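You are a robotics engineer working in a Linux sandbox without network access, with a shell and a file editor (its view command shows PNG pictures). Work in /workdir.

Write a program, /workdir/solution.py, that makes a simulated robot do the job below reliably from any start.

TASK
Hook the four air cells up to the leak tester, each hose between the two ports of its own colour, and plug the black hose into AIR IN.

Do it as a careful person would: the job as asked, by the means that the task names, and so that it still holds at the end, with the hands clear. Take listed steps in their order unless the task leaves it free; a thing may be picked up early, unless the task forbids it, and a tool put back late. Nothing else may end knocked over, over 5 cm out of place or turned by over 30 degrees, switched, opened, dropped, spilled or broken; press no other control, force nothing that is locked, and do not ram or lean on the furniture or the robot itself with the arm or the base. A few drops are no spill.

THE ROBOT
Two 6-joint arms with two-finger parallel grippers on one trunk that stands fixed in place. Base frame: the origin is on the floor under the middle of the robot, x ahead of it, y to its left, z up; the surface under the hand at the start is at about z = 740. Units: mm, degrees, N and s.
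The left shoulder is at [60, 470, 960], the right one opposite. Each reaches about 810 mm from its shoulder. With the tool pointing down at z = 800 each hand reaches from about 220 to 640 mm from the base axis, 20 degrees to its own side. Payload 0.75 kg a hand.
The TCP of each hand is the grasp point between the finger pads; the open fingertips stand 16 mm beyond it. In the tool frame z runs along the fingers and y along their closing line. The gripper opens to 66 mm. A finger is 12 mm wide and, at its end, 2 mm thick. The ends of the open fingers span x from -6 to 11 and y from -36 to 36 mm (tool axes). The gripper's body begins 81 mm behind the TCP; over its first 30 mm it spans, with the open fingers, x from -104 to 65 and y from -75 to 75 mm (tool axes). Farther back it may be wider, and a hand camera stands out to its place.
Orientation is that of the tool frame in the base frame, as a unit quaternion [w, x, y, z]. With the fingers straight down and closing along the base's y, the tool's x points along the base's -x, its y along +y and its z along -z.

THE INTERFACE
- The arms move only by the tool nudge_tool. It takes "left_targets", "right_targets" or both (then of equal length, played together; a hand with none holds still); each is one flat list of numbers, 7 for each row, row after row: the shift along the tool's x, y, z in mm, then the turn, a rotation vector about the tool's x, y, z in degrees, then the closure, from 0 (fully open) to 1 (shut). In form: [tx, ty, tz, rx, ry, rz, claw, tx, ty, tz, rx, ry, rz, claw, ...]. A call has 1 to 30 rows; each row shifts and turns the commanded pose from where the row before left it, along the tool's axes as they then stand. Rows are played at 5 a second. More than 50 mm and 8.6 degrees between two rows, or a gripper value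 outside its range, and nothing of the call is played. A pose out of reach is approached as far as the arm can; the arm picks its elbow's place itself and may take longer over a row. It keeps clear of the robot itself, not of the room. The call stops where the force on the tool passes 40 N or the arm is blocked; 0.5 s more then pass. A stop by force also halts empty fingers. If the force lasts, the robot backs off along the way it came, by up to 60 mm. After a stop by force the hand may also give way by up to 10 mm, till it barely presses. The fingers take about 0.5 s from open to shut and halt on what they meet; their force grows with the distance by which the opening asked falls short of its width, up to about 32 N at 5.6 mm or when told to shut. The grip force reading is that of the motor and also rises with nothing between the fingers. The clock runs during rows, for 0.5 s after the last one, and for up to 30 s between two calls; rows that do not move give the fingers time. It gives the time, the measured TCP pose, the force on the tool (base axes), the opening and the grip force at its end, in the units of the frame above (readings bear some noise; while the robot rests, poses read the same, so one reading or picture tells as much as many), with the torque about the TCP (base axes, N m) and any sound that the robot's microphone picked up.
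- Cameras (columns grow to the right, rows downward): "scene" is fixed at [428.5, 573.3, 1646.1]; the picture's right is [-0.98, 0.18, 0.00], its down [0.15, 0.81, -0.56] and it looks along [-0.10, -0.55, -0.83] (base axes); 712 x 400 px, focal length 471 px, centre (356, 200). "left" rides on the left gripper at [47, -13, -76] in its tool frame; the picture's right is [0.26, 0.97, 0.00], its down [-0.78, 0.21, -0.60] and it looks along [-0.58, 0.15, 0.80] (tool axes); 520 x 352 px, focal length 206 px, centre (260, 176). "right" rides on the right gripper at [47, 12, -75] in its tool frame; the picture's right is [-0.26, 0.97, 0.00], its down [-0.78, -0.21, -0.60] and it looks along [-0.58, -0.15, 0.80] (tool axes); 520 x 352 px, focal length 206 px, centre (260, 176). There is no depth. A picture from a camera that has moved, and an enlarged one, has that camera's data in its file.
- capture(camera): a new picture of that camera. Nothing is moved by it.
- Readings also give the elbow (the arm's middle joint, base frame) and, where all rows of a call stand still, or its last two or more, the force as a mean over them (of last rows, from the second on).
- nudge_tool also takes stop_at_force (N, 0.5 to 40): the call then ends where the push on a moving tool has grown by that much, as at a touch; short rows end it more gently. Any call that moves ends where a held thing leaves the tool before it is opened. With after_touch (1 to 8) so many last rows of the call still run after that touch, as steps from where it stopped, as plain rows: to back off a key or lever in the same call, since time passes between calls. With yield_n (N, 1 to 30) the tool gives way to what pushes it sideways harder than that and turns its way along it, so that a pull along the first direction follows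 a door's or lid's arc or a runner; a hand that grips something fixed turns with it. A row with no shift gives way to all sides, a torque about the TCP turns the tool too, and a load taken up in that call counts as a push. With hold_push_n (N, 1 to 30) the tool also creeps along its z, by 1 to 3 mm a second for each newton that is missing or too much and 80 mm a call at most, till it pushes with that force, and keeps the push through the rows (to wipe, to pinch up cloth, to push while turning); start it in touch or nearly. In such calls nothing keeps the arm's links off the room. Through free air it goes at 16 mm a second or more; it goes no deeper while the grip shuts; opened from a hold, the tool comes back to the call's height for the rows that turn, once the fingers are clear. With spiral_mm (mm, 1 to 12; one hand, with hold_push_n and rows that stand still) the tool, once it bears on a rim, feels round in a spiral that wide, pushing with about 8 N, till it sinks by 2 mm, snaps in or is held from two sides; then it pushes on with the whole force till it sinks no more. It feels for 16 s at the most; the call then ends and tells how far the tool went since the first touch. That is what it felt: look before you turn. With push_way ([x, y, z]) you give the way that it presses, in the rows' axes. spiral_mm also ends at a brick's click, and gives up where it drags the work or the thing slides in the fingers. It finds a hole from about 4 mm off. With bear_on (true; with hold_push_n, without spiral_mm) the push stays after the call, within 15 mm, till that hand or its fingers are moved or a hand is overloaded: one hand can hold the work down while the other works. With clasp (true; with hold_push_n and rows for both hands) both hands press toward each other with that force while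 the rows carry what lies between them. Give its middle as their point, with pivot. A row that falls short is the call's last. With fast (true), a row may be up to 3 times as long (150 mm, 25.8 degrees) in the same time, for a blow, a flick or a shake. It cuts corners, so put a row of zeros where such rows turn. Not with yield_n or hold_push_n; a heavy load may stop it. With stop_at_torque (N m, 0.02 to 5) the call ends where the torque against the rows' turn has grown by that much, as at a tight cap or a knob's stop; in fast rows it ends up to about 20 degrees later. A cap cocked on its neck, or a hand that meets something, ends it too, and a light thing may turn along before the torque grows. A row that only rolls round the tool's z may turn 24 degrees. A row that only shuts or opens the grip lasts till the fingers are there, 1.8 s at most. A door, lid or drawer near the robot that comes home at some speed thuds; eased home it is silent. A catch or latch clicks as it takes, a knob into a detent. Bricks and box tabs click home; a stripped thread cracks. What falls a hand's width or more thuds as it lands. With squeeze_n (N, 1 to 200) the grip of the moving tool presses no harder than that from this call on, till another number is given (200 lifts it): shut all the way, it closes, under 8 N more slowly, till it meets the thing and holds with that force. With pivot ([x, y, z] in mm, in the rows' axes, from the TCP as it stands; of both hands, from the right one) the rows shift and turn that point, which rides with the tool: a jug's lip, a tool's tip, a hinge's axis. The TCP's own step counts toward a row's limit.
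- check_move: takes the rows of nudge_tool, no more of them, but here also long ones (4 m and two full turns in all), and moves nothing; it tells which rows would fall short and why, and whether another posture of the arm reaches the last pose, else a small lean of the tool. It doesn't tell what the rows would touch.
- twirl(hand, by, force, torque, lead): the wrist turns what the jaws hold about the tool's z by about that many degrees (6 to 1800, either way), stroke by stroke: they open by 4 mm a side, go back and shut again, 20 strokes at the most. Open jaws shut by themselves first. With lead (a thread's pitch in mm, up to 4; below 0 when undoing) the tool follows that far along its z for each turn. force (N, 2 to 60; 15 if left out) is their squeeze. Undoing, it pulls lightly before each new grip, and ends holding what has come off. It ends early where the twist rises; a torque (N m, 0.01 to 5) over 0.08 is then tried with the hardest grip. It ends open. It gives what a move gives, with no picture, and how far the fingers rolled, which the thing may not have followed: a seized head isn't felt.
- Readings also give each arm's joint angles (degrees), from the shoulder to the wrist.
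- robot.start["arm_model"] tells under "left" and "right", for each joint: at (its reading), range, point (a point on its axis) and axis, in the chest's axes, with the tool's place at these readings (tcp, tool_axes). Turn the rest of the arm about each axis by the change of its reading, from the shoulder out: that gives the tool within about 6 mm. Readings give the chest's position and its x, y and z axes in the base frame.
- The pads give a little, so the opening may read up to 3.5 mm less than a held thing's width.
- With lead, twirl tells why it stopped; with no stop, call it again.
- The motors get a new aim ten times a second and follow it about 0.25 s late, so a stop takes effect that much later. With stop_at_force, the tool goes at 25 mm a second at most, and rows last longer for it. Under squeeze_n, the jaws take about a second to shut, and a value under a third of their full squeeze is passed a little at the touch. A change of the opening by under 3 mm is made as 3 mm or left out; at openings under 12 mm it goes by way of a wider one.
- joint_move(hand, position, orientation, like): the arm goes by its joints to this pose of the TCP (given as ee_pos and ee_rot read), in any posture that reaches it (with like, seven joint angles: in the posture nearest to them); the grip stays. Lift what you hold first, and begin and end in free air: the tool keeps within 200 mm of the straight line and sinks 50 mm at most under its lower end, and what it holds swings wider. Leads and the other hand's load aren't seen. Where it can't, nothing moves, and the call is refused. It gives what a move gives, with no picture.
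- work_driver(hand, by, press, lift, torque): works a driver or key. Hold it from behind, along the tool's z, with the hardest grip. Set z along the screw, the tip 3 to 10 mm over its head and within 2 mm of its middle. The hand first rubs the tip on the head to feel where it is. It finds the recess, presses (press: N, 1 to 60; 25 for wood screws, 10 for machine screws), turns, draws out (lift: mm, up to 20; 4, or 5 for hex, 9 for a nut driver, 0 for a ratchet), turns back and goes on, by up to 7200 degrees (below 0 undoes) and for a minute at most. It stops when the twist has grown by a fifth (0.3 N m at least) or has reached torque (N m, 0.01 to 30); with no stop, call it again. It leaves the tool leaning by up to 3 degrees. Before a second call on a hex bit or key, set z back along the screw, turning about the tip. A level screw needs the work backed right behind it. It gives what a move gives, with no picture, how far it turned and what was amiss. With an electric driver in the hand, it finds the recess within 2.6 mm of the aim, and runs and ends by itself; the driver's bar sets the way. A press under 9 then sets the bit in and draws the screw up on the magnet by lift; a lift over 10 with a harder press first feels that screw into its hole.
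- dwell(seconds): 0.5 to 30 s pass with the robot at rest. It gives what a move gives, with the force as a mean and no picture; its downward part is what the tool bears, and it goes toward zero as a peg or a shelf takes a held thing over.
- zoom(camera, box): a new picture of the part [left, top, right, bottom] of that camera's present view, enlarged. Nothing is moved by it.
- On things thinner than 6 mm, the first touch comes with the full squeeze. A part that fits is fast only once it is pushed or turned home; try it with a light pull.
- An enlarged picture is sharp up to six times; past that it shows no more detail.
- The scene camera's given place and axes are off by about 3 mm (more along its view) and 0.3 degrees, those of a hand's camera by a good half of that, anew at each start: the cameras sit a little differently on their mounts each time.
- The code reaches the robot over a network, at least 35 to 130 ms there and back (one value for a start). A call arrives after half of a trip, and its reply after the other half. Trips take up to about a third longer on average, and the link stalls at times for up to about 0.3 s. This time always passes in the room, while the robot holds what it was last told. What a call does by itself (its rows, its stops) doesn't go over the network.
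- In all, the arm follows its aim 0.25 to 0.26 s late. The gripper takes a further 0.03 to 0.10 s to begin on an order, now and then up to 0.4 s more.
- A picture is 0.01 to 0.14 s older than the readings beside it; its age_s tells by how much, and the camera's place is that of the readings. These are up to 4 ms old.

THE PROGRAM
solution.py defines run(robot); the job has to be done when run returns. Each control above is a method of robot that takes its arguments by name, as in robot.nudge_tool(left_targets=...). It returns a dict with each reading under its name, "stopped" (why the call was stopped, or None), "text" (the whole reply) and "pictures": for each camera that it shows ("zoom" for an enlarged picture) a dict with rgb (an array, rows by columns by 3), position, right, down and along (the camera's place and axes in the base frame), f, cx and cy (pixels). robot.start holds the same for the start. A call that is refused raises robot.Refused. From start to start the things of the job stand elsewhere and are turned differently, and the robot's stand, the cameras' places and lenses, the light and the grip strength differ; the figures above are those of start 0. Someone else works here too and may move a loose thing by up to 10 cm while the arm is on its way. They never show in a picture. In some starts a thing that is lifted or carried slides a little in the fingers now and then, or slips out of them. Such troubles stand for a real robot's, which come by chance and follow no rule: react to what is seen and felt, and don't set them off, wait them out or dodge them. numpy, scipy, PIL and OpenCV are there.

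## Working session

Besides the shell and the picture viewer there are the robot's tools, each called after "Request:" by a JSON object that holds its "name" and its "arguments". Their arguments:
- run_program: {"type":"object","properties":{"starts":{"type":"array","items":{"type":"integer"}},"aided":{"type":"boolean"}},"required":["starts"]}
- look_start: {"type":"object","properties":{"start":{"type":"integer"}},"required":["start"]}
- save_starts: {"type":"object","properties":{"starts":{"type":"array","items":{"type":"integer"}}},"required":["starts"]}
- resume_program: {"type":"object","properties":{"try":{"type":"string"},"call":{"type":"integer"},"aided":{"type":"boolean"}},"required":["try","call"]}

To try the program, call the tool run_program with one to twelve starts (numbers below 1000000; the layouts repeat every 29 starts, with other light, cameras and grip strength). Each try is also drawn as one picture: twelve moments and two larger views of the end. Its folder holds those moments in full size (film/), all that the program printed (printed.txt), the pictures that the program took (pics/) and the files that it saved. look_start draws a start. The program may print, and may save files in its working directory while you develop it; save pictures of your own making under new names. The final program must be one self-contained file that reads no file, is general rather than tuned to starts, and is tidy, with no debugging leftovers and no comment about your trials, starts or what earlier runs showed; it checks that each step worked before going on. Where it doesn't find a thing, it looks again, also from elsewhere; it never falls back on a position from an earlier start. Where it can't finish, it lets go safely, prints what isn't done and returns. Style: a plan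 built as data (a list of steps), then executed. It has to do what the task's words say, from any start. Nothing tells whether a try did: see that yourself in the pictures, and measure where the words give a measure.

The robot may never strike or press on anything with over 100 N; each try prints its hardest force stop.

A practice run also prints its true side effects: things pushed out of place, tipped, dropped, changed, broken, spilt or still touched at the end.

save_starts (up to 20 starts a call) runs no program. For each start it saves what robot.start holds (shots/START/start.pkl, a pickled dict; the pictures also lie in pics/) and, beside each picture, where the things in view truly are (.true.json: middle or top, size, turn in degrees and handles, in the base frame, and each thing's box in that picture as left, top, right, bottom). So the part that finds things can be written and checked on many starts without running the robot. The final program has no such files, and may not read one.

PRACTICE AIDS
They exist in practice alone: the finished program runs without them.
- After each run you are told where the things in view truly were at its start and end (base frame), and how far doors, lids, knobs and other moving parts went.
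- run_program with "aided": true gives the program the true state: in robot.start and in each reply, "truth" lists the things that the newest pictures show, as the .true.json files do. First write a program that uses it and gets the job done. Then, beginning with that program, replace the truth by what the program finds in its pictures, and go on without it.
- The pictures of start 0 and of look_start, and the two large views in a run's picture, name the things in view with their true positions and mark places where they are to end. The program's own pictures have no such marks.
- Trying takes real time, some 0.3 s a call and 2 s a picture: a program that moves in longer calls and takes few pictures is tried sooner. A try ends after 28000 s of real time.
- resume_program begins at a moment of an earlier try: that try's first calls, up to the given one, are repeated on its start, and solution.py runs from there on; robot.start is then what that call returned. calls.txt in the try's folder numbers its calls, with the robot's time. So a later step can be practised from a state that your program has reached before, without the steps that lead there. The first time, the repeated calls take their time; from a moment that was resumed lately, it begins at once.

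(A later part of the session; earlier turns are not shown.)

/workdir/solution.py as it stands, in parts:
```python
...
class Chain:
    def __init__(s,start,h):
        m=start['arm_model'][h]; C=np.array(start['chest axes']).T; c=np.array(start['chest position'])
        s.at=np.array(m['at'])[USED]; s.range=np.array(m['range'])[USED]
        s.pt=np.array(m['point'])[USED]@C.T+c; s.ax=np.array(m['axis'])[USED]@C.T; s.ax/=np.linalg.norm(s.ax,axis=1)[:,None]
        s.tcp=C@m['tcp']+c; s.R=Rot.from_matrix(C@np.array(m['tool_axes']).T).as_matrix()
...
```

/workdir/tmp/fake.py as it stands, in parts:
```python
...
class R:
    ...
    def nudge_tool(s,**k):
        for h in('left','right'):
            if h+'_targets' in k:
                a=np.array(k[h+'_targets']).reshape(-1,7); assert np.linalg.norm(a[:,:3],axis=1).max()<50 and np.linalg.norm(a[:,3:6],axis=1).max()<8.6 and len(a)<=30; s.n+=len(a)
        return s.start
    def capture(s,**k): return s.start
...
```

View /workdir/tmp/a.png

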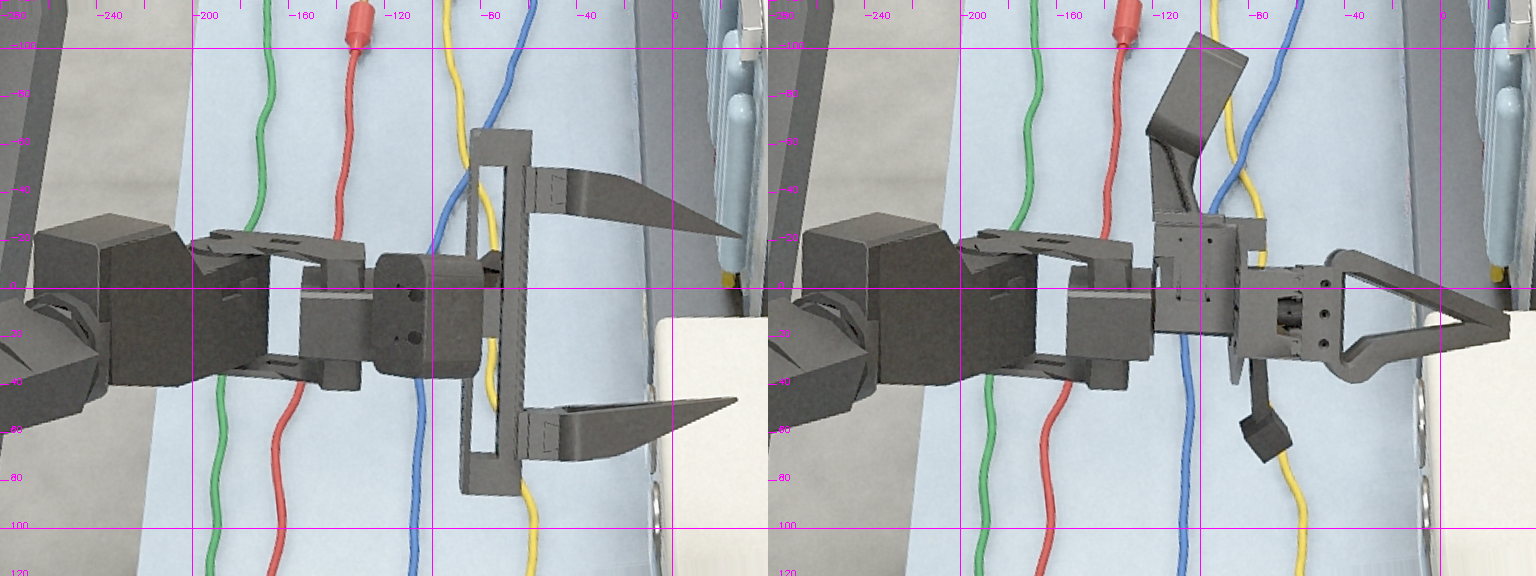

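```bash
cd /workdir
cat > dev/p1_geo.py <<'E'
"""Hooks four air cells up to a leak tester and plugs the air supply in.

The arms are first calibrated against the rows of ports. Each plug is then
found with the scene camera, measured with the hand camera, picked up with the
hand tilted forward, measured again in the fingers and pushed into its port.
Lengths are in mm, angles in degrees, forces in N.
"""
import itertools
from dataclasses import dataclass, field

import cv2
import numpy as np
from scipy.optimize import least_squares
from scipy.spatial import cKDTree
from scipy.spatial.transform import Rotation

X, Y, Z = np.eye(3)
COLOURS = ("red", "yellow", "green", "blue")
BENCH = 740.0               # height of the bench top
PORT_HEIGHT = 780.0
DISC_RADIUS = 13.5          # the coloured ring round a port
BENCH_DEPTH = 255.0         # from the tester's face to the bench's front edge

# A plug's frame lies in the middle of its body, x toward the nipple.
PLUG_RADIUS = 8.0
PLUG_FACE = 13.0
PLUG_TIP = 26.3
PLUG_TAIL = -23.0
HOSE_RADIUS = 3.0
PLUG_PROFILE = ((13, 8), (-13, 8), (-17, 4.5), (-23, 4), (13, 3), (24, 3), (25.5, 2.2), (26.3, 0.9))

FULL_GAP = 66.0
FINGER_END = 16.0           # the fingertips beyond the TCP
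FINGER_HALF_WIDTH = 6.0
TILT = 40.0                 # the hand's tilt from the vertical when it plugs in


class Setback(Exception):
    """An attempt did not work out; the step may be tried again."""


# ---------------------------------------------------------------- geometry

def unit(v):
    return v / np.linalg.norm(v, axis=-1, keepdims=True)


def turn(vector):
    """The rotation matrix of a rotation vector in degrees."""
    return cv2.Rodrigues(np.radians(np.asarray(vector, float)))[0]


def turn_vector(matrix):
    return Rotation.from_matrix(matrix).as_rotvec(degrees=True)


def angle_between(a, b):
    return np.degrees(np.arccos(np.clip(unit(a) @ unit(b), -1, 1)))


@dataclass
class Pose:
    p: np.ndarray
    R: np.ndarray

    def __matmul__(self, other):
        return Pose(self.p + self.R @ other.p, self.R @ other.R)

    def inverse(self):
        return Pose(-self.p @ self.R, self.R.T)

    def apply(self, points):
        return np.asarray(points) @ self.R.T + self.p

    def local(self, points):
        return (np.asarray(points) - self.p) @ self.R

    def shifted(self, vector):
        return Pose(self.p + vector, self.R)

    def varied(self, six):
        """Shifted and turned along its own axes."""
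        return self @ Pose(np.asarray(six[:3], float), turn(six[3:]))


def level_frame(point, axis):
    """A frame with x along the axis and y level."""
    axis = unit(axis)
    side = unit(np.cross(Z, axis) + 1e-9 * Y)
    return Pose(np.asarray(point, float), np.column_stack([axis, side, np.cross(axis, side)]))


def heading(yaw):
    return turn(yaw * Z) @ X


def yaw_of(axis):
    return np.degrees(np.arctan2(axis[1], axis[0]))


def hand_turn(yaw, tilt, lean=0.0):
    """Fingers down, tilted toward the heading yaw, then leant about that heading."""
    return turn(yaw * Z) @ turn(lean * X) @ turn((180 - tilt) * Y)


def box_points(xs, ys, zs, pitch=14.0):
    """Points spread over the surface of a box."""
    axes = [np.linspace(a, b, int(np.ceil((b - a) / pitch)) + 1) for a, b in (xs, ys, zs)]
    grid = np.array(list(itertools.product(*axes)))
    return grid[((grid == grid.min(0)) | (grid == grid.max(0))).any(1)]


HAND_BODY = np.vstack([
    box_points((-22, 22), (-77, 77), (-100, -72)),       # finger rail
    box_points((-62, 28), (-27, 27), (-131, -96)),       # motor
    box_points((-112, -62), (-27, 27), (-135, -92)),     # bracket
    box_points((38, 63), (-23, 23), (-95, -74)),         # camera
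    box_points((-24, 24), (-36, 36), (-170, -131), 20),  # wrist
    box_points((-40, 40), (-40, 40), (-240, -170), 27)])


def finger_points(gap):
    """Points on the edges of both fingers, in the tool frame."""
    zs = np.r_[np.arange(FINGER_END, -8, -3), np.arange(-8, -73, -8)]
    widths = np.interp(-zs, [-FINGER_END, 47, 58], [FINGER_HALF_WIDTH, 27, 20])
    depths = np.interp(-zs, [-FINGER_END, 45], [2, 21])
    return np.array([(x * w, side * (gap / 2 + d), z) for z, w, depth in zip(zs, widths, depths)
                     for x in (-1, 0, 1) for side in (-1, 1) for d in (0, depth)])


@dataclass
class Panel:
    """A fixed row of ports. Its frame lies amid the row, x into the face, z up."""
    name: str
    hand: str
    pitch: float
    count: int
    blocks: tuple           # solid boxes that belong to it, as (low corner, high corner)
    pose: Pose = None
    slots: dict = field(default_factory=dict)

    def port(self, colour):
        return Pose(self.pose.apply(self.slots[colour] * Y), self.pose.R)

    def clearance(self, points):
        local = self.pose.local(points)[:, None]
        low, high = np.array(self.blocks, float).transpose(1, 0, 2)
        outside = np.maximum(low - local, local - high)
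        return (np.linalg.norm(np.maximum(outside, 0), axis=2) + np.minimum(outside.max(2), 0)).min(1)


def make_panels():
    tester = Panel("tester", "left", 58.0, 5, (
        ((0, -147, -40), (135, 147, 100)),       # case
        ((-5, -140, 30), (0, 140, 77)),          # gauges
        ((-5, 218, -40), (75, 285, 75))))        # pressure regulator
    rack = Panel("rack", "right", 84.0, 4, (
        ((0, -167, -40), (70, 167, 24)),         # manifold
        ((28, -175, 24), (70, 175, 215))))       # cells and their plate
    return tester, rack

E
cat > dev/p2_vis.py <<'E'

# ------------------------------------------------------------------ vision

class View:
    """A picture with the pose and lens of its camera."""

    def __init__(self, picture):
        self.rgb = picture["rgb"].astype(np.float32)
        self.linear = (self.rgb / 255) ** 2.2
        self.size = np.array(self.rgb.shape[1::-1])
        self.f = picture["f"]
        self.centre = np.array([picture["cx"], picture["cy"]]) - 0.5
        axes = np.column_stack([picture["right"], picture["down"], picture["along"]])
        self.pose = Pose(np.array(picture["position"], float), Rotation.from_matrix(axes).as_matrix())
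        self.joints = None
        self.tool = None
        self._tints = {}

    def project(self, points):
        local = self.pose.local(points)
        return local[..., :2] / np.maximum(local[..., 2:], 1) * self.f + self.centre

    def rays(self, pixels):
        flat = (np.asarray(pixels, float) - self.centre) / self.f
        return np.concatenate([flat, np.ones_like(flat[..., :1])], -1) @ self.pose.R.T

    def on_level(self, pixels, height):
        rays = self.rays(pixels)
        return self.pose.p + rays * (height - self.pose.p[2]) / np.minimum(rays[..., 2:], -1e-3)

    def scale(self, points):
        """Pixels per mm at these points."""
        return self.f / np.maximum(self.pose.local(points)[..., 2], 1)

    def shows(self, pixels, margin=0):
        return ((pixels >= margin) & (pixels <= self.size - 1 - margin)).all(-1)

    def tint(self, colour):
        """How much each pixel looks like the colour: about 1 on it, 0 off it."""
        if colour not in self._tints:
            r, g, b = cv2.split(cv2.GaussianBlur(self.rgb, (0, 0), 0.8))
            top = np.maximum(np.maximum(r, g), b) + 12
            if colour == "black":
                bright = cv2.dilate(cv2.blur(top, (9, 9)), np.ones((61, 61), np.uint8))
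                tint = np.log(cv2.blur(bright, (31, 31)) / top) / 1.1
                tint *= np.clip(2.5 - 5 * (top - 12 - np.minimum(np.minimum(r, g), b)) / top, 0, 1)
            elif colour == "red":
                tint = (r - np.maximum(g, b)) / top / 0.55
            elif colour == "yellow":
                tint = (np.minimum(r, g) - b) / top / 0.55
            elif colour == "green":
                tint = (g - np.maximum(r, b)) / top / 0.3
            else:
                tint = ((b - r) / top - 0.3) / 0.35 * np.clip(8 * (b - g) / top, 0, 1)
            self._tints[colour] = np.clip(tint, 0, 1).astype(np.float32)
        return self._tints[colour]


def sample(image, pixels):
    pixels = np.asarray(pixels, np.float32)
    flat = pixels.reshape(-1, pixels.shape[-2], 2)
    values = cv2.remap(image, flat, None, cv2.INTER_LINEAR, borderMode=cv2.BORDER_REPLICATE)
    return values.reshape(pixels.shape[:-1] + image.shape[2:])


def find_edges(view, colour, pixels, normals, reach):
    """How far out along each normal the colour ends, and whether it does."""
    steps = np.arange(-reach - 1, reach + 1.1, 0.5)
    tint = sample(view.tint(colour), pixels[:, None] + normals[:, None] * steps[:, None])
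    fall = tint[:, :-4] - tint[:, 4:]
    best = (fall * (1 - 0.4 * (steps[2:-2] / reach) ** 2)).argmax(1)
    offsets = steps[2:-2][best]
    found = fall[np.arange(len(best)), best] > 0.13
    steps = np.arange(-3, 3.1, 0.25)
    across = pixels[:, None] + normals[:, None] * (offsets[:, None] + steps)[..., None]
    light = sample(view.linear, across)
    inner, outer = light[:, :3].mean(1, keepdims=True), light[:, -3:].mean(1, keepdims=True)
    share = ((light - outer) * (inner - outer)).sum(2) / (((inner - outer) ** 2).sum(2) + 1e-7)
    offsets = offsets + steps[0] - 0.125 + 0.25 * np.clip(share, -0.2, 1.2).sum(1)
    return offsets, found & view.shows(across).all(1)


def round_blobs(view, colour):
    """The middles of the elliptic patches of a colour."""
    mask = (view.tint(colour) > 0.6).astype(np.uint8)
    blobs = []
    for outline in cv2.findContours(mask, cv2.RETR_EXTERNAL, cv2.CHAIN_APPROX_NONE)[0]:
        area = cv2.contourArea(outline)
        if area > 25 and len(outline) >= 8:
            middle, (short, long), _ = cv2.fitEllipse(outline)
            if abs(area / (np.pi * short * long / 4) - 1) < 0.1 and short > 0.3 * long:
                radius = (long + 1) / 2 / view.scale(view.on_level(middle, PORT_HEIGHT))
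                if 0.7 < radius / DISC_RADIUS < 1.6:
                    blobs.append(np.array(middle))
    return blobs


def find_panel(view, panel):
    """Looks for the panel's row of four coloured ports; sets its pose and slots."""
    rows = []
    for pixels in itertools.product(*[round_blobs(view, colour) for colour in COLOURS]):
        pixels = np.array(pixels)
        points = view.on_level(pixels, PORT_HEIGHT)
        order = np.argsort(-points[:, 1])
        steps = -np.diff(points[order], axis=0)
        crooked = np.linalg.svd(pixels - pixels.mean(0))[1][1]
        uneven = np.abs(np.linalg.norm(steps, axis=1) / panel.pitch - 1).max()
        if crooked < 2.5 and uneven < 0.22 and angle_between(steps.sum(0), Y) < 30:
            rows.append((crooked + 10 * uneven, points[order], [COLOURS[i] for i in order]))
    if not rows:
        return False
    _, points, names = min(rows, key=lambda row: row[0])
    points = list(points)
    if panel.count > len(names):
        ends = np.array([2 * points[0] - points[1], 2 * points[-1] - points[-2]])
        patches = ends[:, None] + np.array([7 * Y, -7 * Y, 7 * Z, -7 * Z])
        first = np.diff(np.median(sample(view.rgb, view.project(patches)).sum(2), axis=1))[0] > 0
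        names.insert(0 if first else 4, "black")
        points.insert(0 if first else 4, ends[0 if first else 1])
    panel.slots = {name: ((panel.count - 1) / 2 - i) * panel.pitch for i, name in enumerate(names)}
    panel.pose = level_frame(np.mean(points, 0), np.cross(points[0] - points[-1], Z))
    return True


def fit_disc(view, colour, port, slack):
    """Where a port truly is, from the rim of its disc; None if too little of it shows."""
    angles = np.linspace(0, 2 * np.pi, 60, endpoint=False)
    ring = DISC_RADIUS * np.column_stack([0 * angles, np.cos(angles), np.sin(angles)])
    shift = np.zeros(3)
    for reach in (max(3.0, slack * view.scale(port.p)), 3.0, 2.0):
        pixels = view.project(port.apply(ring + shift))
        tangents = np.roll(pixels, -1, 0) - np.roll(pixels, 1, 0)
        normals = unit(tangents[:, ::-1] * [1, -1] + 1e-9)
        normals *= np.sign(((pixels - pixels.mean(0)) * normals).sum())
        offsets, found = find_edges(view, colour, pixels, normals, reach)
        if found.sum() < 24:
            return None
        edges = pixels + normals * offsets[:, None]

        def misfit(s):
            gaps = ((view.project(port.apply(ring + s)) - edges) * normals).sum(1)
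            return np.r_[gaps[found], s[0] * 0.8]

        fit = least_squares(misfit, shift, loss="cauchy", f_scale=reach / 6)
        shift = fit.x
    agree = np.abs(fit.fun[:-1]) < 0.7
    if agree.sum() < 30 or np.linalg.svd(normals[found][agree])[1][1] < 2.8:
        return None
    return Pose(port.apply(shift), port.R)


PLUG_VERTICES = np.array([(s, r * np.cos(a), r * np.sin(a)) for s, r in PLUG_PROFILE
                          for a in np.radians(np.arange(0, 360, 30))])
PLUG_PARTS = (np.arange(0, 36), np.arange(24, 48), np.arange(48, 96))   # body, boot, nipple


def plug_outline(view, plug):
    """Points on the outline of a plug's body and boot (plug frame), with their normals."""
    pixels = view.project(plug.apply(PLUG_VERTICES)).astype(np.float32)
    hulls = [part[cv2.convexHull(pixels[part], returnPoints=False)[:, 0]] for part in PLUG_PARTS]
    hose = cv2.convexHull(view.project(plug.apply(np.vstack([
        PLUG_VERTICES[48:60] + (PLUG_TAIL - PLUG_FACE) * X,
        PLUG_VERTICES[36:48] - 12 * X]))).astype(np.float32))
    spacing = max(1.5, 0.7 * view.scale(plug.p))
    points, normals = [], []
    for hull in hulls[:2]:
        covers = [pixels[other] for other in hulls if other is not hull] + [hose]
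        for i, j in zip(hull, np.roll(hull, -1)):
            edge = pixels[j] - pixels[i]
            count = int(np.linalg.norm(edge) / spacing + 0.5)
            normal = unit(edge[::-1] * [1, -1] + 1e-9)
            normal *= np.sign(normal @ (pixels[i] - pixels[hull].mean(0)))
            for t in (np.arange(count) + 0.5) / max(count, 1):
                probe = tuple(map(float, pixels[i] + t * edge + 2 * normal))
                if all(cv2.pointPolygonTest(cover, probe, False) < 0 for cover in covers):
                    points.append(PLUG_VERTICES[i] * (1 - t) + PLUG_VERTICES[j] * t)
                    normals.append(normal)
    return np.array(points).reshape(-1, 3), np.array(normals).reshape(-1, 2)


def fit_plug(view, colour, plug, prior, reaches, hidden=None):
    """Fits the plug's outline to the picture. Gives its pose and the share of it that agrees.

    prior(pose) lists how far a pose is from what is expected, in standard deviations;
    reaches are the search widths in mm; hidden(points) marks points that cannot be seen.
    """
    agreement = 0.0
    scale = view.scale(plug.p)
    for reach in reaches:
        points, normals = plug_outline(view, plug)
        if hidden is not None:
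            keep = ~hidden(plug.apply(points))
            points, normals = points[keep], normals[keep]
        if len(points) < 12:
            return plug, 0.0
        pixels = view.project(plug.apply(points))
        offsets, found = find_edges(view, colour, pixels, normals, max(2.0, reach * scale))
        if found.sum() < 10:
            return plug, 0.0
        edges = pixels + normals * offsets[:, None]
        noise = max(0.4, 0.06 * scale, 0.25 * reach * scale)

        def gaps(pose):
            return ((view.project(pose.apply(points)) - edges) * normals).sum(1)[found]

        def misfit(six):
            pose = plug.varied(six)
            softened = gaps(pose) / noise
            return np.r_[0.6 * np.sign(softened) * np.sqrt(np.log1p(softened ** 2)), prior(pose), six[3] / 12]

        plug = plug.varied(least_squares(misfit, np.zeros(6), x_scale=[1, 1, 1, 5, 3, 3], max_nfev=12).x)
        agreement = (np.abs(gaps(plug)) < max(0.8, 0.25 * scale)).sum() / len(points)
    return plug, agreement


def lying_prior(height_sd, pitch_sd):
    return lambda pose: [(pose.p[2] - BENCH - PLUG_RADIUS) / height_sd, np.degrees(pose.R[2, 0]) / pitch_sd]


def plug_likeness(view, colour, middles, axes):
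    """For each middle and axis: how well the colour forms a plug with a hose behind it."""
    sights = unit(middles - view.pose.p)
    sides = unit(np.cross(axes, sights))
    slant = np.abs((axes * sights).sum(1))
    bulge = (PLUG_RADIUS * slant / np.sqrt(1.02 - slant ** 2))[:, None]

    def look(spots, stretch=0):
        along, across = np.array(spots, float).T
        points = (middles[:, None] + (along + stretch * bulge)[..., None] * axes[:, None]
                  + across[:, None] * sides[:, None])
        return sample(view.tint(colour), view.project(points))

    body = look([(s, t) for s in (-11, -6, 0, 6, 11) for t in (-5.5, 0, 5.5)] + [(-16, 0), (-21, 0)]).mean(1)
    flanks = look([(s, t) for s in (-12, -4, 4, 12) for t in (-11.5, 11.5)]).mean(1)
    ahead = look([(16, -6), (16, 6), (21, -7), (21, 7), (31, 0), (36, 0), (36, -4), (36, 4)], 1).mean(1)
    neck = look([(-21, -8), (-21, 8)], -0.7).mean(1)
    hose = np.mean([look([(s, t * (s + 18) / 12) for t in range(-4, 5)]).max(1) for s in (-30, -37, -44)], 0)
    return body - 0.6 * flanks - 0.4 * ahead - 0.2 * neck + 0.25 * (hose - 1)


def find_plugs(view, colour, allowed, height_sd):
    """The plugs of a colour that lie on the bench where allowed(points) holds, the likeliest first."""
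    rows, columns = np.indices(view.rgb.shape[:2])
    points = view.on_level(np.dstack([columns, rows]), BENCH + PLUG_RADIUS)
    mask = cv2.morphologyEx((view.tint(colour) > 0.5).astype(np.uint8), cv2.MORPH_CLOSE, np.ones((3, 3), np.uint8))
    thickness = cv2.distanceTransform(mask, cv2.DIST_L2, 5) / view.scale(points)
    spots = points[thickness > 3.8]
    spots = spots[np.argsort(-thickness[thickness > 3.8])]
    spots = spots[allowed(spots)]
    shifts = np.array([(x, y, 0) for x in np.arange(-9, 10, 1.5) for y in np.arange(-9, 10, 1.5)])
    axes = np.array([heading(yaw) for yaw in range(0, 360, 10)])
    plugs = []
    for _ in range(8):
        if len(spots) == 0:
            break
        middles, ways = np.repeat(spots[0] + shifts, len(axes), 0), np.tile(axes, (len(shifts), 1))
        likeness = plug_likeness(view, colour, middles, ways)
        best = likeness.argmax()
        spots = spots[np.linalg.norm(spots - spots[0], axis=1) > 12]
        if likeness[best] > 0.3:
            plug, agreement = fit_plug(view, colour, level_frame(middles[best], ways[best]),
                                       lying_prior(height_sd, 6), (3, 2, 1, 0.6))
            plugs.append((likeness[best] + agreement, plug))
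    kept = []
    for merit, plug in sorted(plugs, key=lambda entry: -entry[0]):
        if merit > 0.95 and all(np.linalg.norm(plug.p - other.p) > 15 for _, other in kept):
            kept.append((merit, plug))
    return [plug for _, plug in kept]

E
cat > dev/p3_arm.py <<'E'

# -------------------------------------------------------------------- arms

class Arm:
    """One arm, steered in joint space so that its joints' friction can be allowed for.

    Joint angles are as the motors read them; offsets turns them into true ones.
    """
    JOINTS = [0, 1, 3, 4, 5, 6]

    def __init__(self, robot, side):
        self.robot, self.side = robot, side
        self.sign = 1 if side == "left" else -1
        model = robot.start["arm_model"][side]
        chest = Pose(np.array(robot.start["chest position"]), np.array(robot.start["chest axes"]).T)
        self.zero = np.array(model["at"])[self.JOINTS]
        self.limits = np.array(model["range"])[self.JOINTS].T
        self.pivots = chest.apply(np.array(model["point"])[self.JOINTS])
        self.axes = unit(np.array(model["axis"])[self.JOINTS] @ chest.R.T)
        self.home = chest @ Pose(np.array(model["tcp"]), Rotation.from_matrix(np.array(model["tool_axes"]).T).as_matrix())
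        self.mount = self.home.inverse() @ View(robot.start["pictures"][side]).pose
        self.offsets = np.zeros(6)
        self.mount_error = np.zeros(6)
        # How far each joint stays behind its aim when it has moved down (first row) or up.
        self.lags = np.array([[-0.22, -1.1, -0.5, -0.4, -0.35, -0.25], [0.16, 0.7, 0.45, 0.2, 0.3, 0.35]])
        self.q, self.aim = self.zero.copy(), self.zero.copy()
        self.claw = 0.0
        self.reply = robot.start

    def chain(self, q):
        """The tool's pose and Jacobian at these joint angles."""
        link = Pose(np.zeros(3), np.eye(3))
        pivots, axes = [], []
        for pivot, axis, angle in zip(self.pivots, self.axes, q - self.zero):
            pivots.append(link.apply(pivot))
            axes.append(link.R @ axis)
            joint = turn(axis * angle)
            link = link @ Pose(pivot - joint @ pivot, joint)
        tool = link @ self.home
        return tool, np.vstack([np.radians(np.cross(axes, tool.p - np.array(pivots))).T, np.array(axes).T])

    def tool(self, q=None):
        return self.chain((self.q if q is None else q) + self.offsets)[0]

    def camera(self, q=None):
        return self.tool(q) @ self.mount.varied(self.mount_error)

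    def converge(self, pose, q, point=np.zeros(3), weights=np.eye(3) * 3):
        """Joint angles near q that bring a point of the tool, and its turn, to where they are in pose."""
        q = q.copy()
        for _ in range(40):
            tool, jacobian = self.chain(q)
            moves = jacobian[:3] + np.radians(np.cross(jacobian[3:].T, tool.R @ point)).T
            rows = np.vstack([moves, weights @ jacobian[3:]])
            error = np.r_[pose.apply(point) - tool.apply(point), weights @ turn_vector(pose.R @ tool.R.T)]
            step = np.linalg.solve(rows.T @ rows + 0.003 * np.eye(6), rows.T @ error)
            q += step * min(1, 20 / (np.abs(step).max() + 1e-9))
            if np.abs(step).max() < 0.005:
                break
        return q

    def solve(self, pose, near=None):
        """Joint angles for a true tool pose, with the wrist bent either way; None if out of reach."""
        near = self.q if near is None else near
        q = self.converge(pose, near + self.offsets)
        tool = self.chain(q)[0]
        if np.linalg.norm(tool.p - pose.p) > 0.5 or np.linalg.norm(turn_vector(tool.R @ pose.R.T)) > 0.5:
            return None
        options = [(option - self.offsets + 180) % 360 - 180 for option in (q, self.flipped(pose, q))]
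        options = [o for o in options if (o > self.limits[0] + 4).all() and (o < self.limits[1] - 4).all()]
        return min(options, key=lambda o: np.abs(o - near).max(), default=None)

    def flipped(self, pose, q):
        return self.converge(pose, q * [1, 1, 1, 1, -1, 1] + [0, 0, 0, 180, 0, 180])

    def take(self, reply):
        self.reply = reply
        w, x, y, z = reply[self.side + "_ee_rot"]
        read = Pose(np.array(reply[self.side + "_ee_pos"]), Rotation.from_quat([x, y, z, w]).as_matrix())
        self.q = self.converge(read, np.array(reply[self.side + "_joint angles"])[self.JOINTS])

    @property
    def gap(self):
        return self.reply[self.side + "_finger_gap"]

    def send(self, aims):
        """Plays one row for each of these aims. Gives what was heard."""
        heard = ""
        for first in range(0, len(aims), 30):
            rows = []
            before = self.chain(self.aim)[0]
            for aim in aims[first:first + 30]:
                after = self.chain(aim)[0]
                step = before.inverse() @ after
                rows += [*step.p, *turn_vector(step.R), self.claw]
                before, self.aim = after, aim
            self.take(self.robot.nudge_tool(**{self.side + "_targets": [float(v) for v in rows]}))
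            trace("send", self.side, len(rows) // 7, self.aim, self.q, self.reply)  #DBG
            heard += self.reply["text"]
            if self.reply["stopped"]:
                self.aim = self.q.copy()
                raise Setback("the %s arm stopped: %s" % (self.side, self.reply["stopped"]))
        return heard

    def spread(self, start, goal, stride):
        """Aims from start to goal in rows that move the tool by about a stride at most."""
        speeds = np.array([self.chain(start + (goal - start) * t)[1] @ (goal - start) for t in np.linspace(0, 1, 7)])
        count = int(np.ceil(max(np.linalg.norm(speeds[:, :3], axis=1).max() / stride, 1e-6,
                                np.linalg.norm(speeds[:, 3:], axis=1).max() / 7, np.abs(goal - start).max() / 14)))
        return [start + (goal - start) * (i + 1) / count for i in range(count)]

    def move(self, *stops, stride=35.0, rest=0):
        """Moves through these joint angles, leading each joint by its lag."""
        aims, place = [], self.q
        for stop in stops:
            way = stop - place
            middle = self.lags.mean(0)
            lead = middle + (np.where(way > 0, self.lags[1], self.lags[0]) - middle) * np.clip(np.abs(way) / 0.04, 0, 1)
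            for aim in self.spread(place, stop, stride):
                aims += self.spread(aims[-1] if aims else self.aim, aim + lead, 45)
            place, before = stop, place
        heard = self.send(aims + aims[-1:] * rest)
        moved = np.sign(way) * (self.q - before) > 0.05
        for joint in np.flatnonzero(moved):
            row = int(way[joint] > 0)
            self.lags[row, joint] += 0.35 * np.clip(self.aim[joint] - self.q[joint] - self.lags[row, joint], -0.5, 0.5)
        return heard

    def grip(self, gap, rows=1):
        self.claw = float(np.clip(1 - gap / FULL_GAP, 0, 1))
        self.send([self.aim] * rows)

    def look(self, points=None, most=6.0):
        """A picture of the hand camera with its true pose, enlarged round these points if given."""
        if points is None:
            picture = self.robot.capture(camera=self.side)["pictures"][self.side]
        else:
            lens = View(self.robot.start["pictures"][self.side])
            lens.pose = self.camera()
            picture = enlarged(self.robot, self.side, lens, points, most)
        view = View(picture)
        view.joints = self.converge(view.pose @ self.mount.inverse(), self.q)
        self.q = view.joints
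        view.pose, view.tool = self.camera(), self.tool()
        return view


def enlarged(robot, camera, lens, points, most=6.0):
    """The picture of a camera, enlarged as far as it still shows these points."""
    pixels = np.clip(lens.project(points), 0, lens.size)
    span = np.clip((np.ptp(pixels, axis=0) / lens.size).max(), 1 / most, 1) * lens.size
    corner = np.clip((pixels.min(0) + pixels.max(0) - span) / 2, 0, lens.size - span)
    return robot.zoom(camera=camera, box=[int(round(v)) for v in (*corner, *(corner + span))])["pictures"]["zoom"]


def calibrate(arms, panels, sightings):
    """Fits joint offsets, camera mounts and panel poses to the ports seen.

    A sighting is (arm, view, panel, colour, pixel).
    """
    spreads = np.r_[0.4, 0.5, 0.5, 3, 3, 4, 1.5, 1.5, 2.5, 0.2, 0.2, 0.2]
    guess = np.r_[np.concatenate([np.r_[arm.offsets, arm.mount_error] for arm in arms]),
                  np.concatenate([np.r_[panel.pose.p, yaw_of(panel.pose.R[:, 0])] for panel in panels])]

    def misfit(values):
        for arm, part in zip(arms, values[:12 * len(arms)].reshape(-1, 12)):
            arm.offsets, arm.mount_error = part[:6].copy(), part[6:].copy()
        for panel, part in zip(panels, values[12 * len(arms):].reshape(-1, 4)):
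            panel.pose = Pose(part[:3].copy(), turn(part[3] * Z))
        for view, arm in {view: arm for arm, view, *_ in sightings}.items():
            view.pose = arm.camera(view.joints)
        gaps = np.concatenate([view.project(panel.port(colour).p) - pixel
                               for _, view, panel, colour, pixel in sightings]) / 0.25
        return np.r_[np.sign(gaps) * np.sqrt(8 * (np.sqrt(1 + gaps ** 2 / 4) - 1)),
                     values[:12 * len(arms)] / np.tile(spreads, len(arms)),
                     [(panel.pose.p[2] - PORT_HEIGHT) / 0.5 for panel in panels]]

    fit = least_squares(misfit, guess, max_nfev=40)
    misfit(fit.x)
    return np.median(np.abs(fit.fun[:2 * len(sightings)])) * 0.25

E
cat > dev/dbg.py <<'E'

import pickle, time
TRACE = []
np.set_printoptions(suppress=True, linewidth=200, precision=2)
def trace(*a):
    TRACE.append(tuple(x.copy() if isinstance(x, np.ndarray) else ({k: v for k, v in x.items() if k != 'pictures'} if isinstance(x, dict) else x) for x in a))
LOGF = []
def dbg(*a):
    if not LOGF: LOGF.append(open('dbg.txt', 'w'))
    print(*[('%.2f' % x if isinstance(x, (float, np.floating)) else x) for x in a], file=LOGF[0], flush=True)
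NPIC = [0]
def keep(tag, view, colour=None, plugs=(), marks=(), **more):
    NPIC[0] += 1
    im = view.rgb.astype(np.uint8).copy()
    for plug in plugs:
        if plug is None: continue
        pts, _ = plug_outline(view, plug)
        for p in view.project(plug.apply(np.vstack([pts, PLUG_TIP * X]))): cv2.circle(im, tuple(int(round(np.clip(a, -9e3, 9e3))) for a in p), 1, (255, 0, 255), -1)
    for m in marks: cv2.circle(im, tuple(int(round(np.clip(a, -9e3, 9e3))) for a in view.project(m)), 1, (0, 255, 255), -1)
    cv2.imwrite('v%03d_%s.jpg' % (NPIC[0], tag), im[..., ::-1])
    pk = lambda q: None if q is None else (q.p, q.R)
    TRACE.append(('view', NPIC[0], tag, dict(rgb=view.rgb.astype(np.uint8), f=view.f, centre=view.centre, pose=pk(view.pose), tool=pk(view.tool), joints=view.joints, colour=colour, plugs=[pk(q) for q in plugs], **{k: pk(v) if isinstance(v, Pose) else v for k, v in more.items()})))
    dbg('  pic', NPIC[0], tag)
def dump():
    pickle.dump(TRACE, open('trace.pkl', 'wb'))
E
cat > dev/build.py <<'E'
import sys,re
final='final' in sys.argv
job=[a for a in sys.argv[1:] if a.endswith('.py')] or ['p4_job.py']
parts=['p1_geo.py','p2_vis.py','p3_arm.py']+job
s=''.join(open('/workdir/dev/'+p).read() for p in parts)
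if final: s=''.join(l for l in s.splitlines(True) if not l.rstrip().endswith('#DBG'))
else: s+=open('/workdir/dev/dbg.py').read()
compile(s,'solution.py','exec'); open('/workdir/solution.py','w').write(s); open('/workdir/tmp/sol.py','w').write(s)
E
echo > dev/empty.py; python3 dev/build.py empty.py; cat > tmp/t1.py <<'E'
from sol import *
import json,time
# scene-camera plug detection on the saved starts, upsampled as a stand-in for a zoom; panel finding on the survey pictures
for st_ in (0,8,14):
    st,LOG=pickle.load(open(f'/workdir/runs/007_start{st_}/log.pkl','rb'))
    for k,t,c,r in LOG:
        if k=='pic' and t=='survey':
            for P in make_panels():
                if find_panel(View(r['pictures'][c]),P): print(st_,c,P.name,P.pose.p,P.slots)
        if k=='pic' and t=='plug':
            v=View(list(r['pictures'].values())[0]); t0=time.time()
            print([(col,p.p,round(yaw_of(p.R[:,0]))) for col in COLOURS+('black',) for p in find_plugs(v,col,lambda P:(P[:,0]>200)&(P[:,0]<600)&(np.abs(P[:,1])<500),4)],round(time.time()-t0,1))
E
cd tmp; python3 t1.py
```

```text
0 left tester [473.96  -9.58 780.  ] {'red': 116.0, 'yellow': 58.0, 'green': 0.0, 'blue': -58.0, 'black': -116.0}
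0 right rack [ 498.14 -305.42  780.  ] {'yellow': 126.0, 'red': 42.0, 'blue': -42.0, 'green': -126.0}
[('red', array([305.86, 162.62, 746.56]), 92), ('red', array([572.04, 101.32, 747.6 ]), -177), ('red', array([583.91, 121.23, 748.09]), 155), ('red', array([556.96, 125.37, 746.64]), -172), ('yellow', array([362.33, 170.51, 746.44]), 97)] 1.4
[('red', array([305.45, 162.22, 747.91]), 92)] 0.4
[('red', array([303.1 , 163.72, 746.33]), 89), ('red', array([601.3 , 122.19, 746.84]), -148), ('yellow', array([358.68, 170.64, 746.1 ]), 96)] 1.1
[('red', array([303.97, 164.07, 745.79]), 93), ('yellow', array([358.08, 170.23, 746.52]), 96)] 0.8
[] 0.7
[('black', array([388.01, 265.2 , 748.41]), 4)] 0.4
8 left tester [539.4  143.15 780.  ] {'black': 116.0, 'red': 58.0, 'yellow': 0.0, 'green': -58.0, 'blue': -116.0}
8 right rack [ 549.8  -220.88  780.  ] {'yellow': 126.0, 'red': 42.0, 'blue': -42.0, 'green': -126.0}
[('red', array([300.45, 292.28, 748.05]), 95)] 0.9
[('red', array([300.11, 292.02, 749.25]), 95)] 0.4
[('red', array([298.99, 285.39, 748.66]), 93)] 0.8
[('red', array([298.98, 285.31, 748.91]), 95)] 0.5
[('red', array([559.35, 194.03, 748.35]), 139), ('yellow', array([464.06, 241.61, 747.17]), 85)] 0.9
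[('black', array([476.53, 303.6 , 748.6 ]), -6)] 0.3
14 left tester [595.94 134.39 780.  ] {'black': 116.0, 'red': 58.0, 'yellow': 0.0, 'green': -58.0, 'blue': -116.0}
14 right rack [ 586.47 -196.    780.  ] {'yellow': 126.0, 'red': 42.0, 'blue': -42.0, 'green': -126.0}
[('red', array([341.85, 280.77, 745.96]), 90)] 0.7
[('red', array([341.57, 280.44, 747.22]), 90)] 0.5
[('red', array([338.01, 274.56, 747.9 ]), 87), ('yellow', array([308.54, 530.87, 745.44]), -100), ('green', array([447.93, 136.12, 747.07]), 86)] 1.0
[('red', array([338.55, 274.8 , 747.46]), 91)] 0.5
[('blue', array([529.37, 228.22, 742.95]), 87)] 0.8
[('black', array([524.53, 302.98, 746.59]), -8)] 0.4
```

```bash
cd /workdir && ls dev tmp runs && cat dev/p1_geo.py
```

```text
dev:
build.py
dbg.py
empty.py
exp2.py
exp3.py
exp4.py
kin.py
p1_geo.py
p2_vis.py
p3_arm.py
plot.py
vis0.py

runs:
002_start1
004_start0
005_start0
006_start0
006_start14
006_start6
006_start8
007_start0
007_start14
007_start8
008_start8

tmp:
a.png
an1.py
an2.py
an2b.py
an3.py
an4.py
an5.py
an6.py
an7.py
an8.py
an9.py
cal.pkl
fake.py
hands.png
log.pkl
m.py
mont.py
mont2.py
scenes0.png
scenes1.png
scenes2.png
scenes3.png
scenes4.png
sol.py
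t1.py
"""Hooks four air cells up to a leak tester and plugs the air supply in.

The arms are first calibrated against the rows of ports. Each plug is then
found with the scene camera, measured with the hand camera, picked up with the
hand tilted forward, measured again in the fingers and pushed into its port.
Lengths are in mm, angles in degrees, forces in N.
"""
import itertools
from dataclasses import dataclass, field

import cv2
import numpy as np
from scipy.optimize import least_squares
from scipy.spatial import cKDTree
from scipy.spatial.transform import Rotation

X, Y, Z = np.eye(3)
COLOURS = ("red", "yellow", "green", "blue")
BENCH = 740.0               # height of the bench top
PORT_HEIGHT = 780.0
DISC_RADIUS = 13.5          # the coloured ring round a port
BENCH_DEPTH = 255.0         # from the tester's face to the bench's front edge

# A plug's frame lies in the middle of its body, x toward the nipple.
PLUG_RADIUS = 8.0
PLUG_FACE = 13.0
PLUG_TIP = 26.3
PLUG_TAIL = -23.0
HOSE_RADIUS = 3.0
PLUG_PROFILE = ((13, 8), (-13, 8), (-17, 4.5), (-23, 4), (13, 3), (24, 3), (25.5, 2.2), (26.3, 0.9))

FULL_GAP = 66.0
FINGER_END = 16.0           # the fingertips beyond the TCP
FINGER_HALF_WIDTH = 6.0
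TILT = 40.0                 # the hand's tilt from the vertical when it plugs in


class Setback(Exception):
    """An attempt did not work out; the step may be tried again."""


# ---------------------------------------------------------------- geometry

def unit(v):
    return v / np.linalg.norm(v, axis=-1, keepdims=True)


def turn(vector):
    """The rotation matrix of a rotation vector in degrees."""
    return cv2.Rodrigues(np.radians(np.asarray(vector, float)))[0]


def turn_vector(matrix):
    return Rotation.from_matrix(matrix).as_rotvec(degrees=True)


def angle_between(a, b):
    return np.degrees(np.arccos(np.clip(unit(a) @ unit(b), -1, 1)))


@dataclass
class Pose:
    p: np.ndarray
    R: np.ndarray

    def __matmul__(self, other):
        return Pose(self.p + self.R @ other.p, self.R @ other.R)

    def inverse(self):
        return Pose(-self.p @ self.R, self.R.T)

    def apply(self, points):
        return np.asarray(points) @ self.R.T + self.p

    def local(self, points):
        return (np.asarray(points) - self.p) @ self.R

    def shifted(self, vector):
        return Pose(self.p + vector, self.R)

    def varied(self, six):
        """Shifted and turned along its own axes."""
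        return self @ Pose(np.asarray(six[:3], float), turn(six[3:]))


def level_frame(point, axis):
    """A frame with x along the axis and y level."""
    axis = unit(axis)
    side = unit(np.cross(Z, axis) + 1e-9 * Y)
    return Pose(np.asarray(point, float), np.column_stack([axis, side, np.cross(axis, side)]))


def heading(yaw):
    return turn(yaw * Z) @ X


def yaw_of(axis):
    return np.degrees(np.arctan2(axis[1], axis[0]))


def hand_turn(yaw, tilt, lean=0.0):
    """Fingers down, tilted toward the heading yaw, then leant about that heading."""
    return turn(yaw * Z) @ turn(lean * X) @ turn((180 - tilt) * Y)


def box_points(xs, ys, zs, pitch=14.0):
    """Points spread over the surface of a box."""
    axes = [np.linspace(a, b, int(np.ceil((b - a) / pitch)) + 1) for a, b in (xs, ys, zs)]
    grid = np.array(list(itertools.product(*axes)))
    return grid[((grid == grid.min(0)) | (grid == grid.max(0))).any(1)]


HAND_BODY = np.vstack([
    box_points((-22, 22), (-77, 77), (-100, -72)),       # finger rail
    box_points((-62, 28), (-27, 27), (-131, -96)),       # motor
    box_points((-112, -62), (-27, 27), (-135, -92)),     # bracket
    box_points((38, 63), (-23, 23), (-95, -74)),         # camera
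    box_points((-24, 24), (-36, 36), (-170, -131), 20),  # wrist
    box_points((-40, 40), (-40, 40), (-240, -170), 27)])


def finger_points(gap):
    """Points on the edges of both fingers, in the tool frame."""
    zs = np.r_[np.arange(FINGER_END, -8, -3), np.arange(-8, -73, -8)]
    widths = np.interp(-zs, [-FINGER_END, 47, 58], [FINGER_HALF_WIDTH, 27, 20])
    depths = np.interp(-zs, [-FINGER_END, 45], [2, 21])
    return np.array([(x * w, side * (gap / 2 + d), z) for z, w, depth in zip(zs, widths, depths)
                     for x in (-1, 0, 1) for side in (-1, 1) for d in (0, depth)])


@dataclass
class Panel:
    """A fixed row of ports. Its frame lies amid the row, x into the face, z up."""
    name: str
    hand: str
    pitch: float
    count: int
    blocks: tuple           # solid boxes that belong to it, as (low corner, high corner)
    pose: Pose = None
    slots: dict = field(default_factory=dict)

    def port(self, colour):
        return Pose(self.pose.apply(self.slots[colour] * Y), self.pose.R)

    def clearance(self, points):
        local = self.pose.local(points)[:, None]
        low, high = np.array(self.blocks, float).transpose(1, 0, 2)
        outside = np.maximum(low - local, local - high)
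        return (np.linalg.norm(np.maximum(outside, 0), axis=2) + np.minimum(outside.max(2), 0)).min(1)


def make_panels():
    tester = Panel("tester", "left", 58.0, 5, (
        ((0, -147, -40), (135, 147, 100)),       # case
        ((-5, -140, 30), (0, 140, 77)),          # gauges
        ((-5, 218, -40), (75, 285, 75))))        # pressure regulator
    rack = Panel("rack", "right", 84.0, 4, (
        ((0, -167, -40), (70, 167, 24)),         # manifold
        ((28, -175, 24), (70, 175, 215))))       # cells and their plate
    return tester, rack
```

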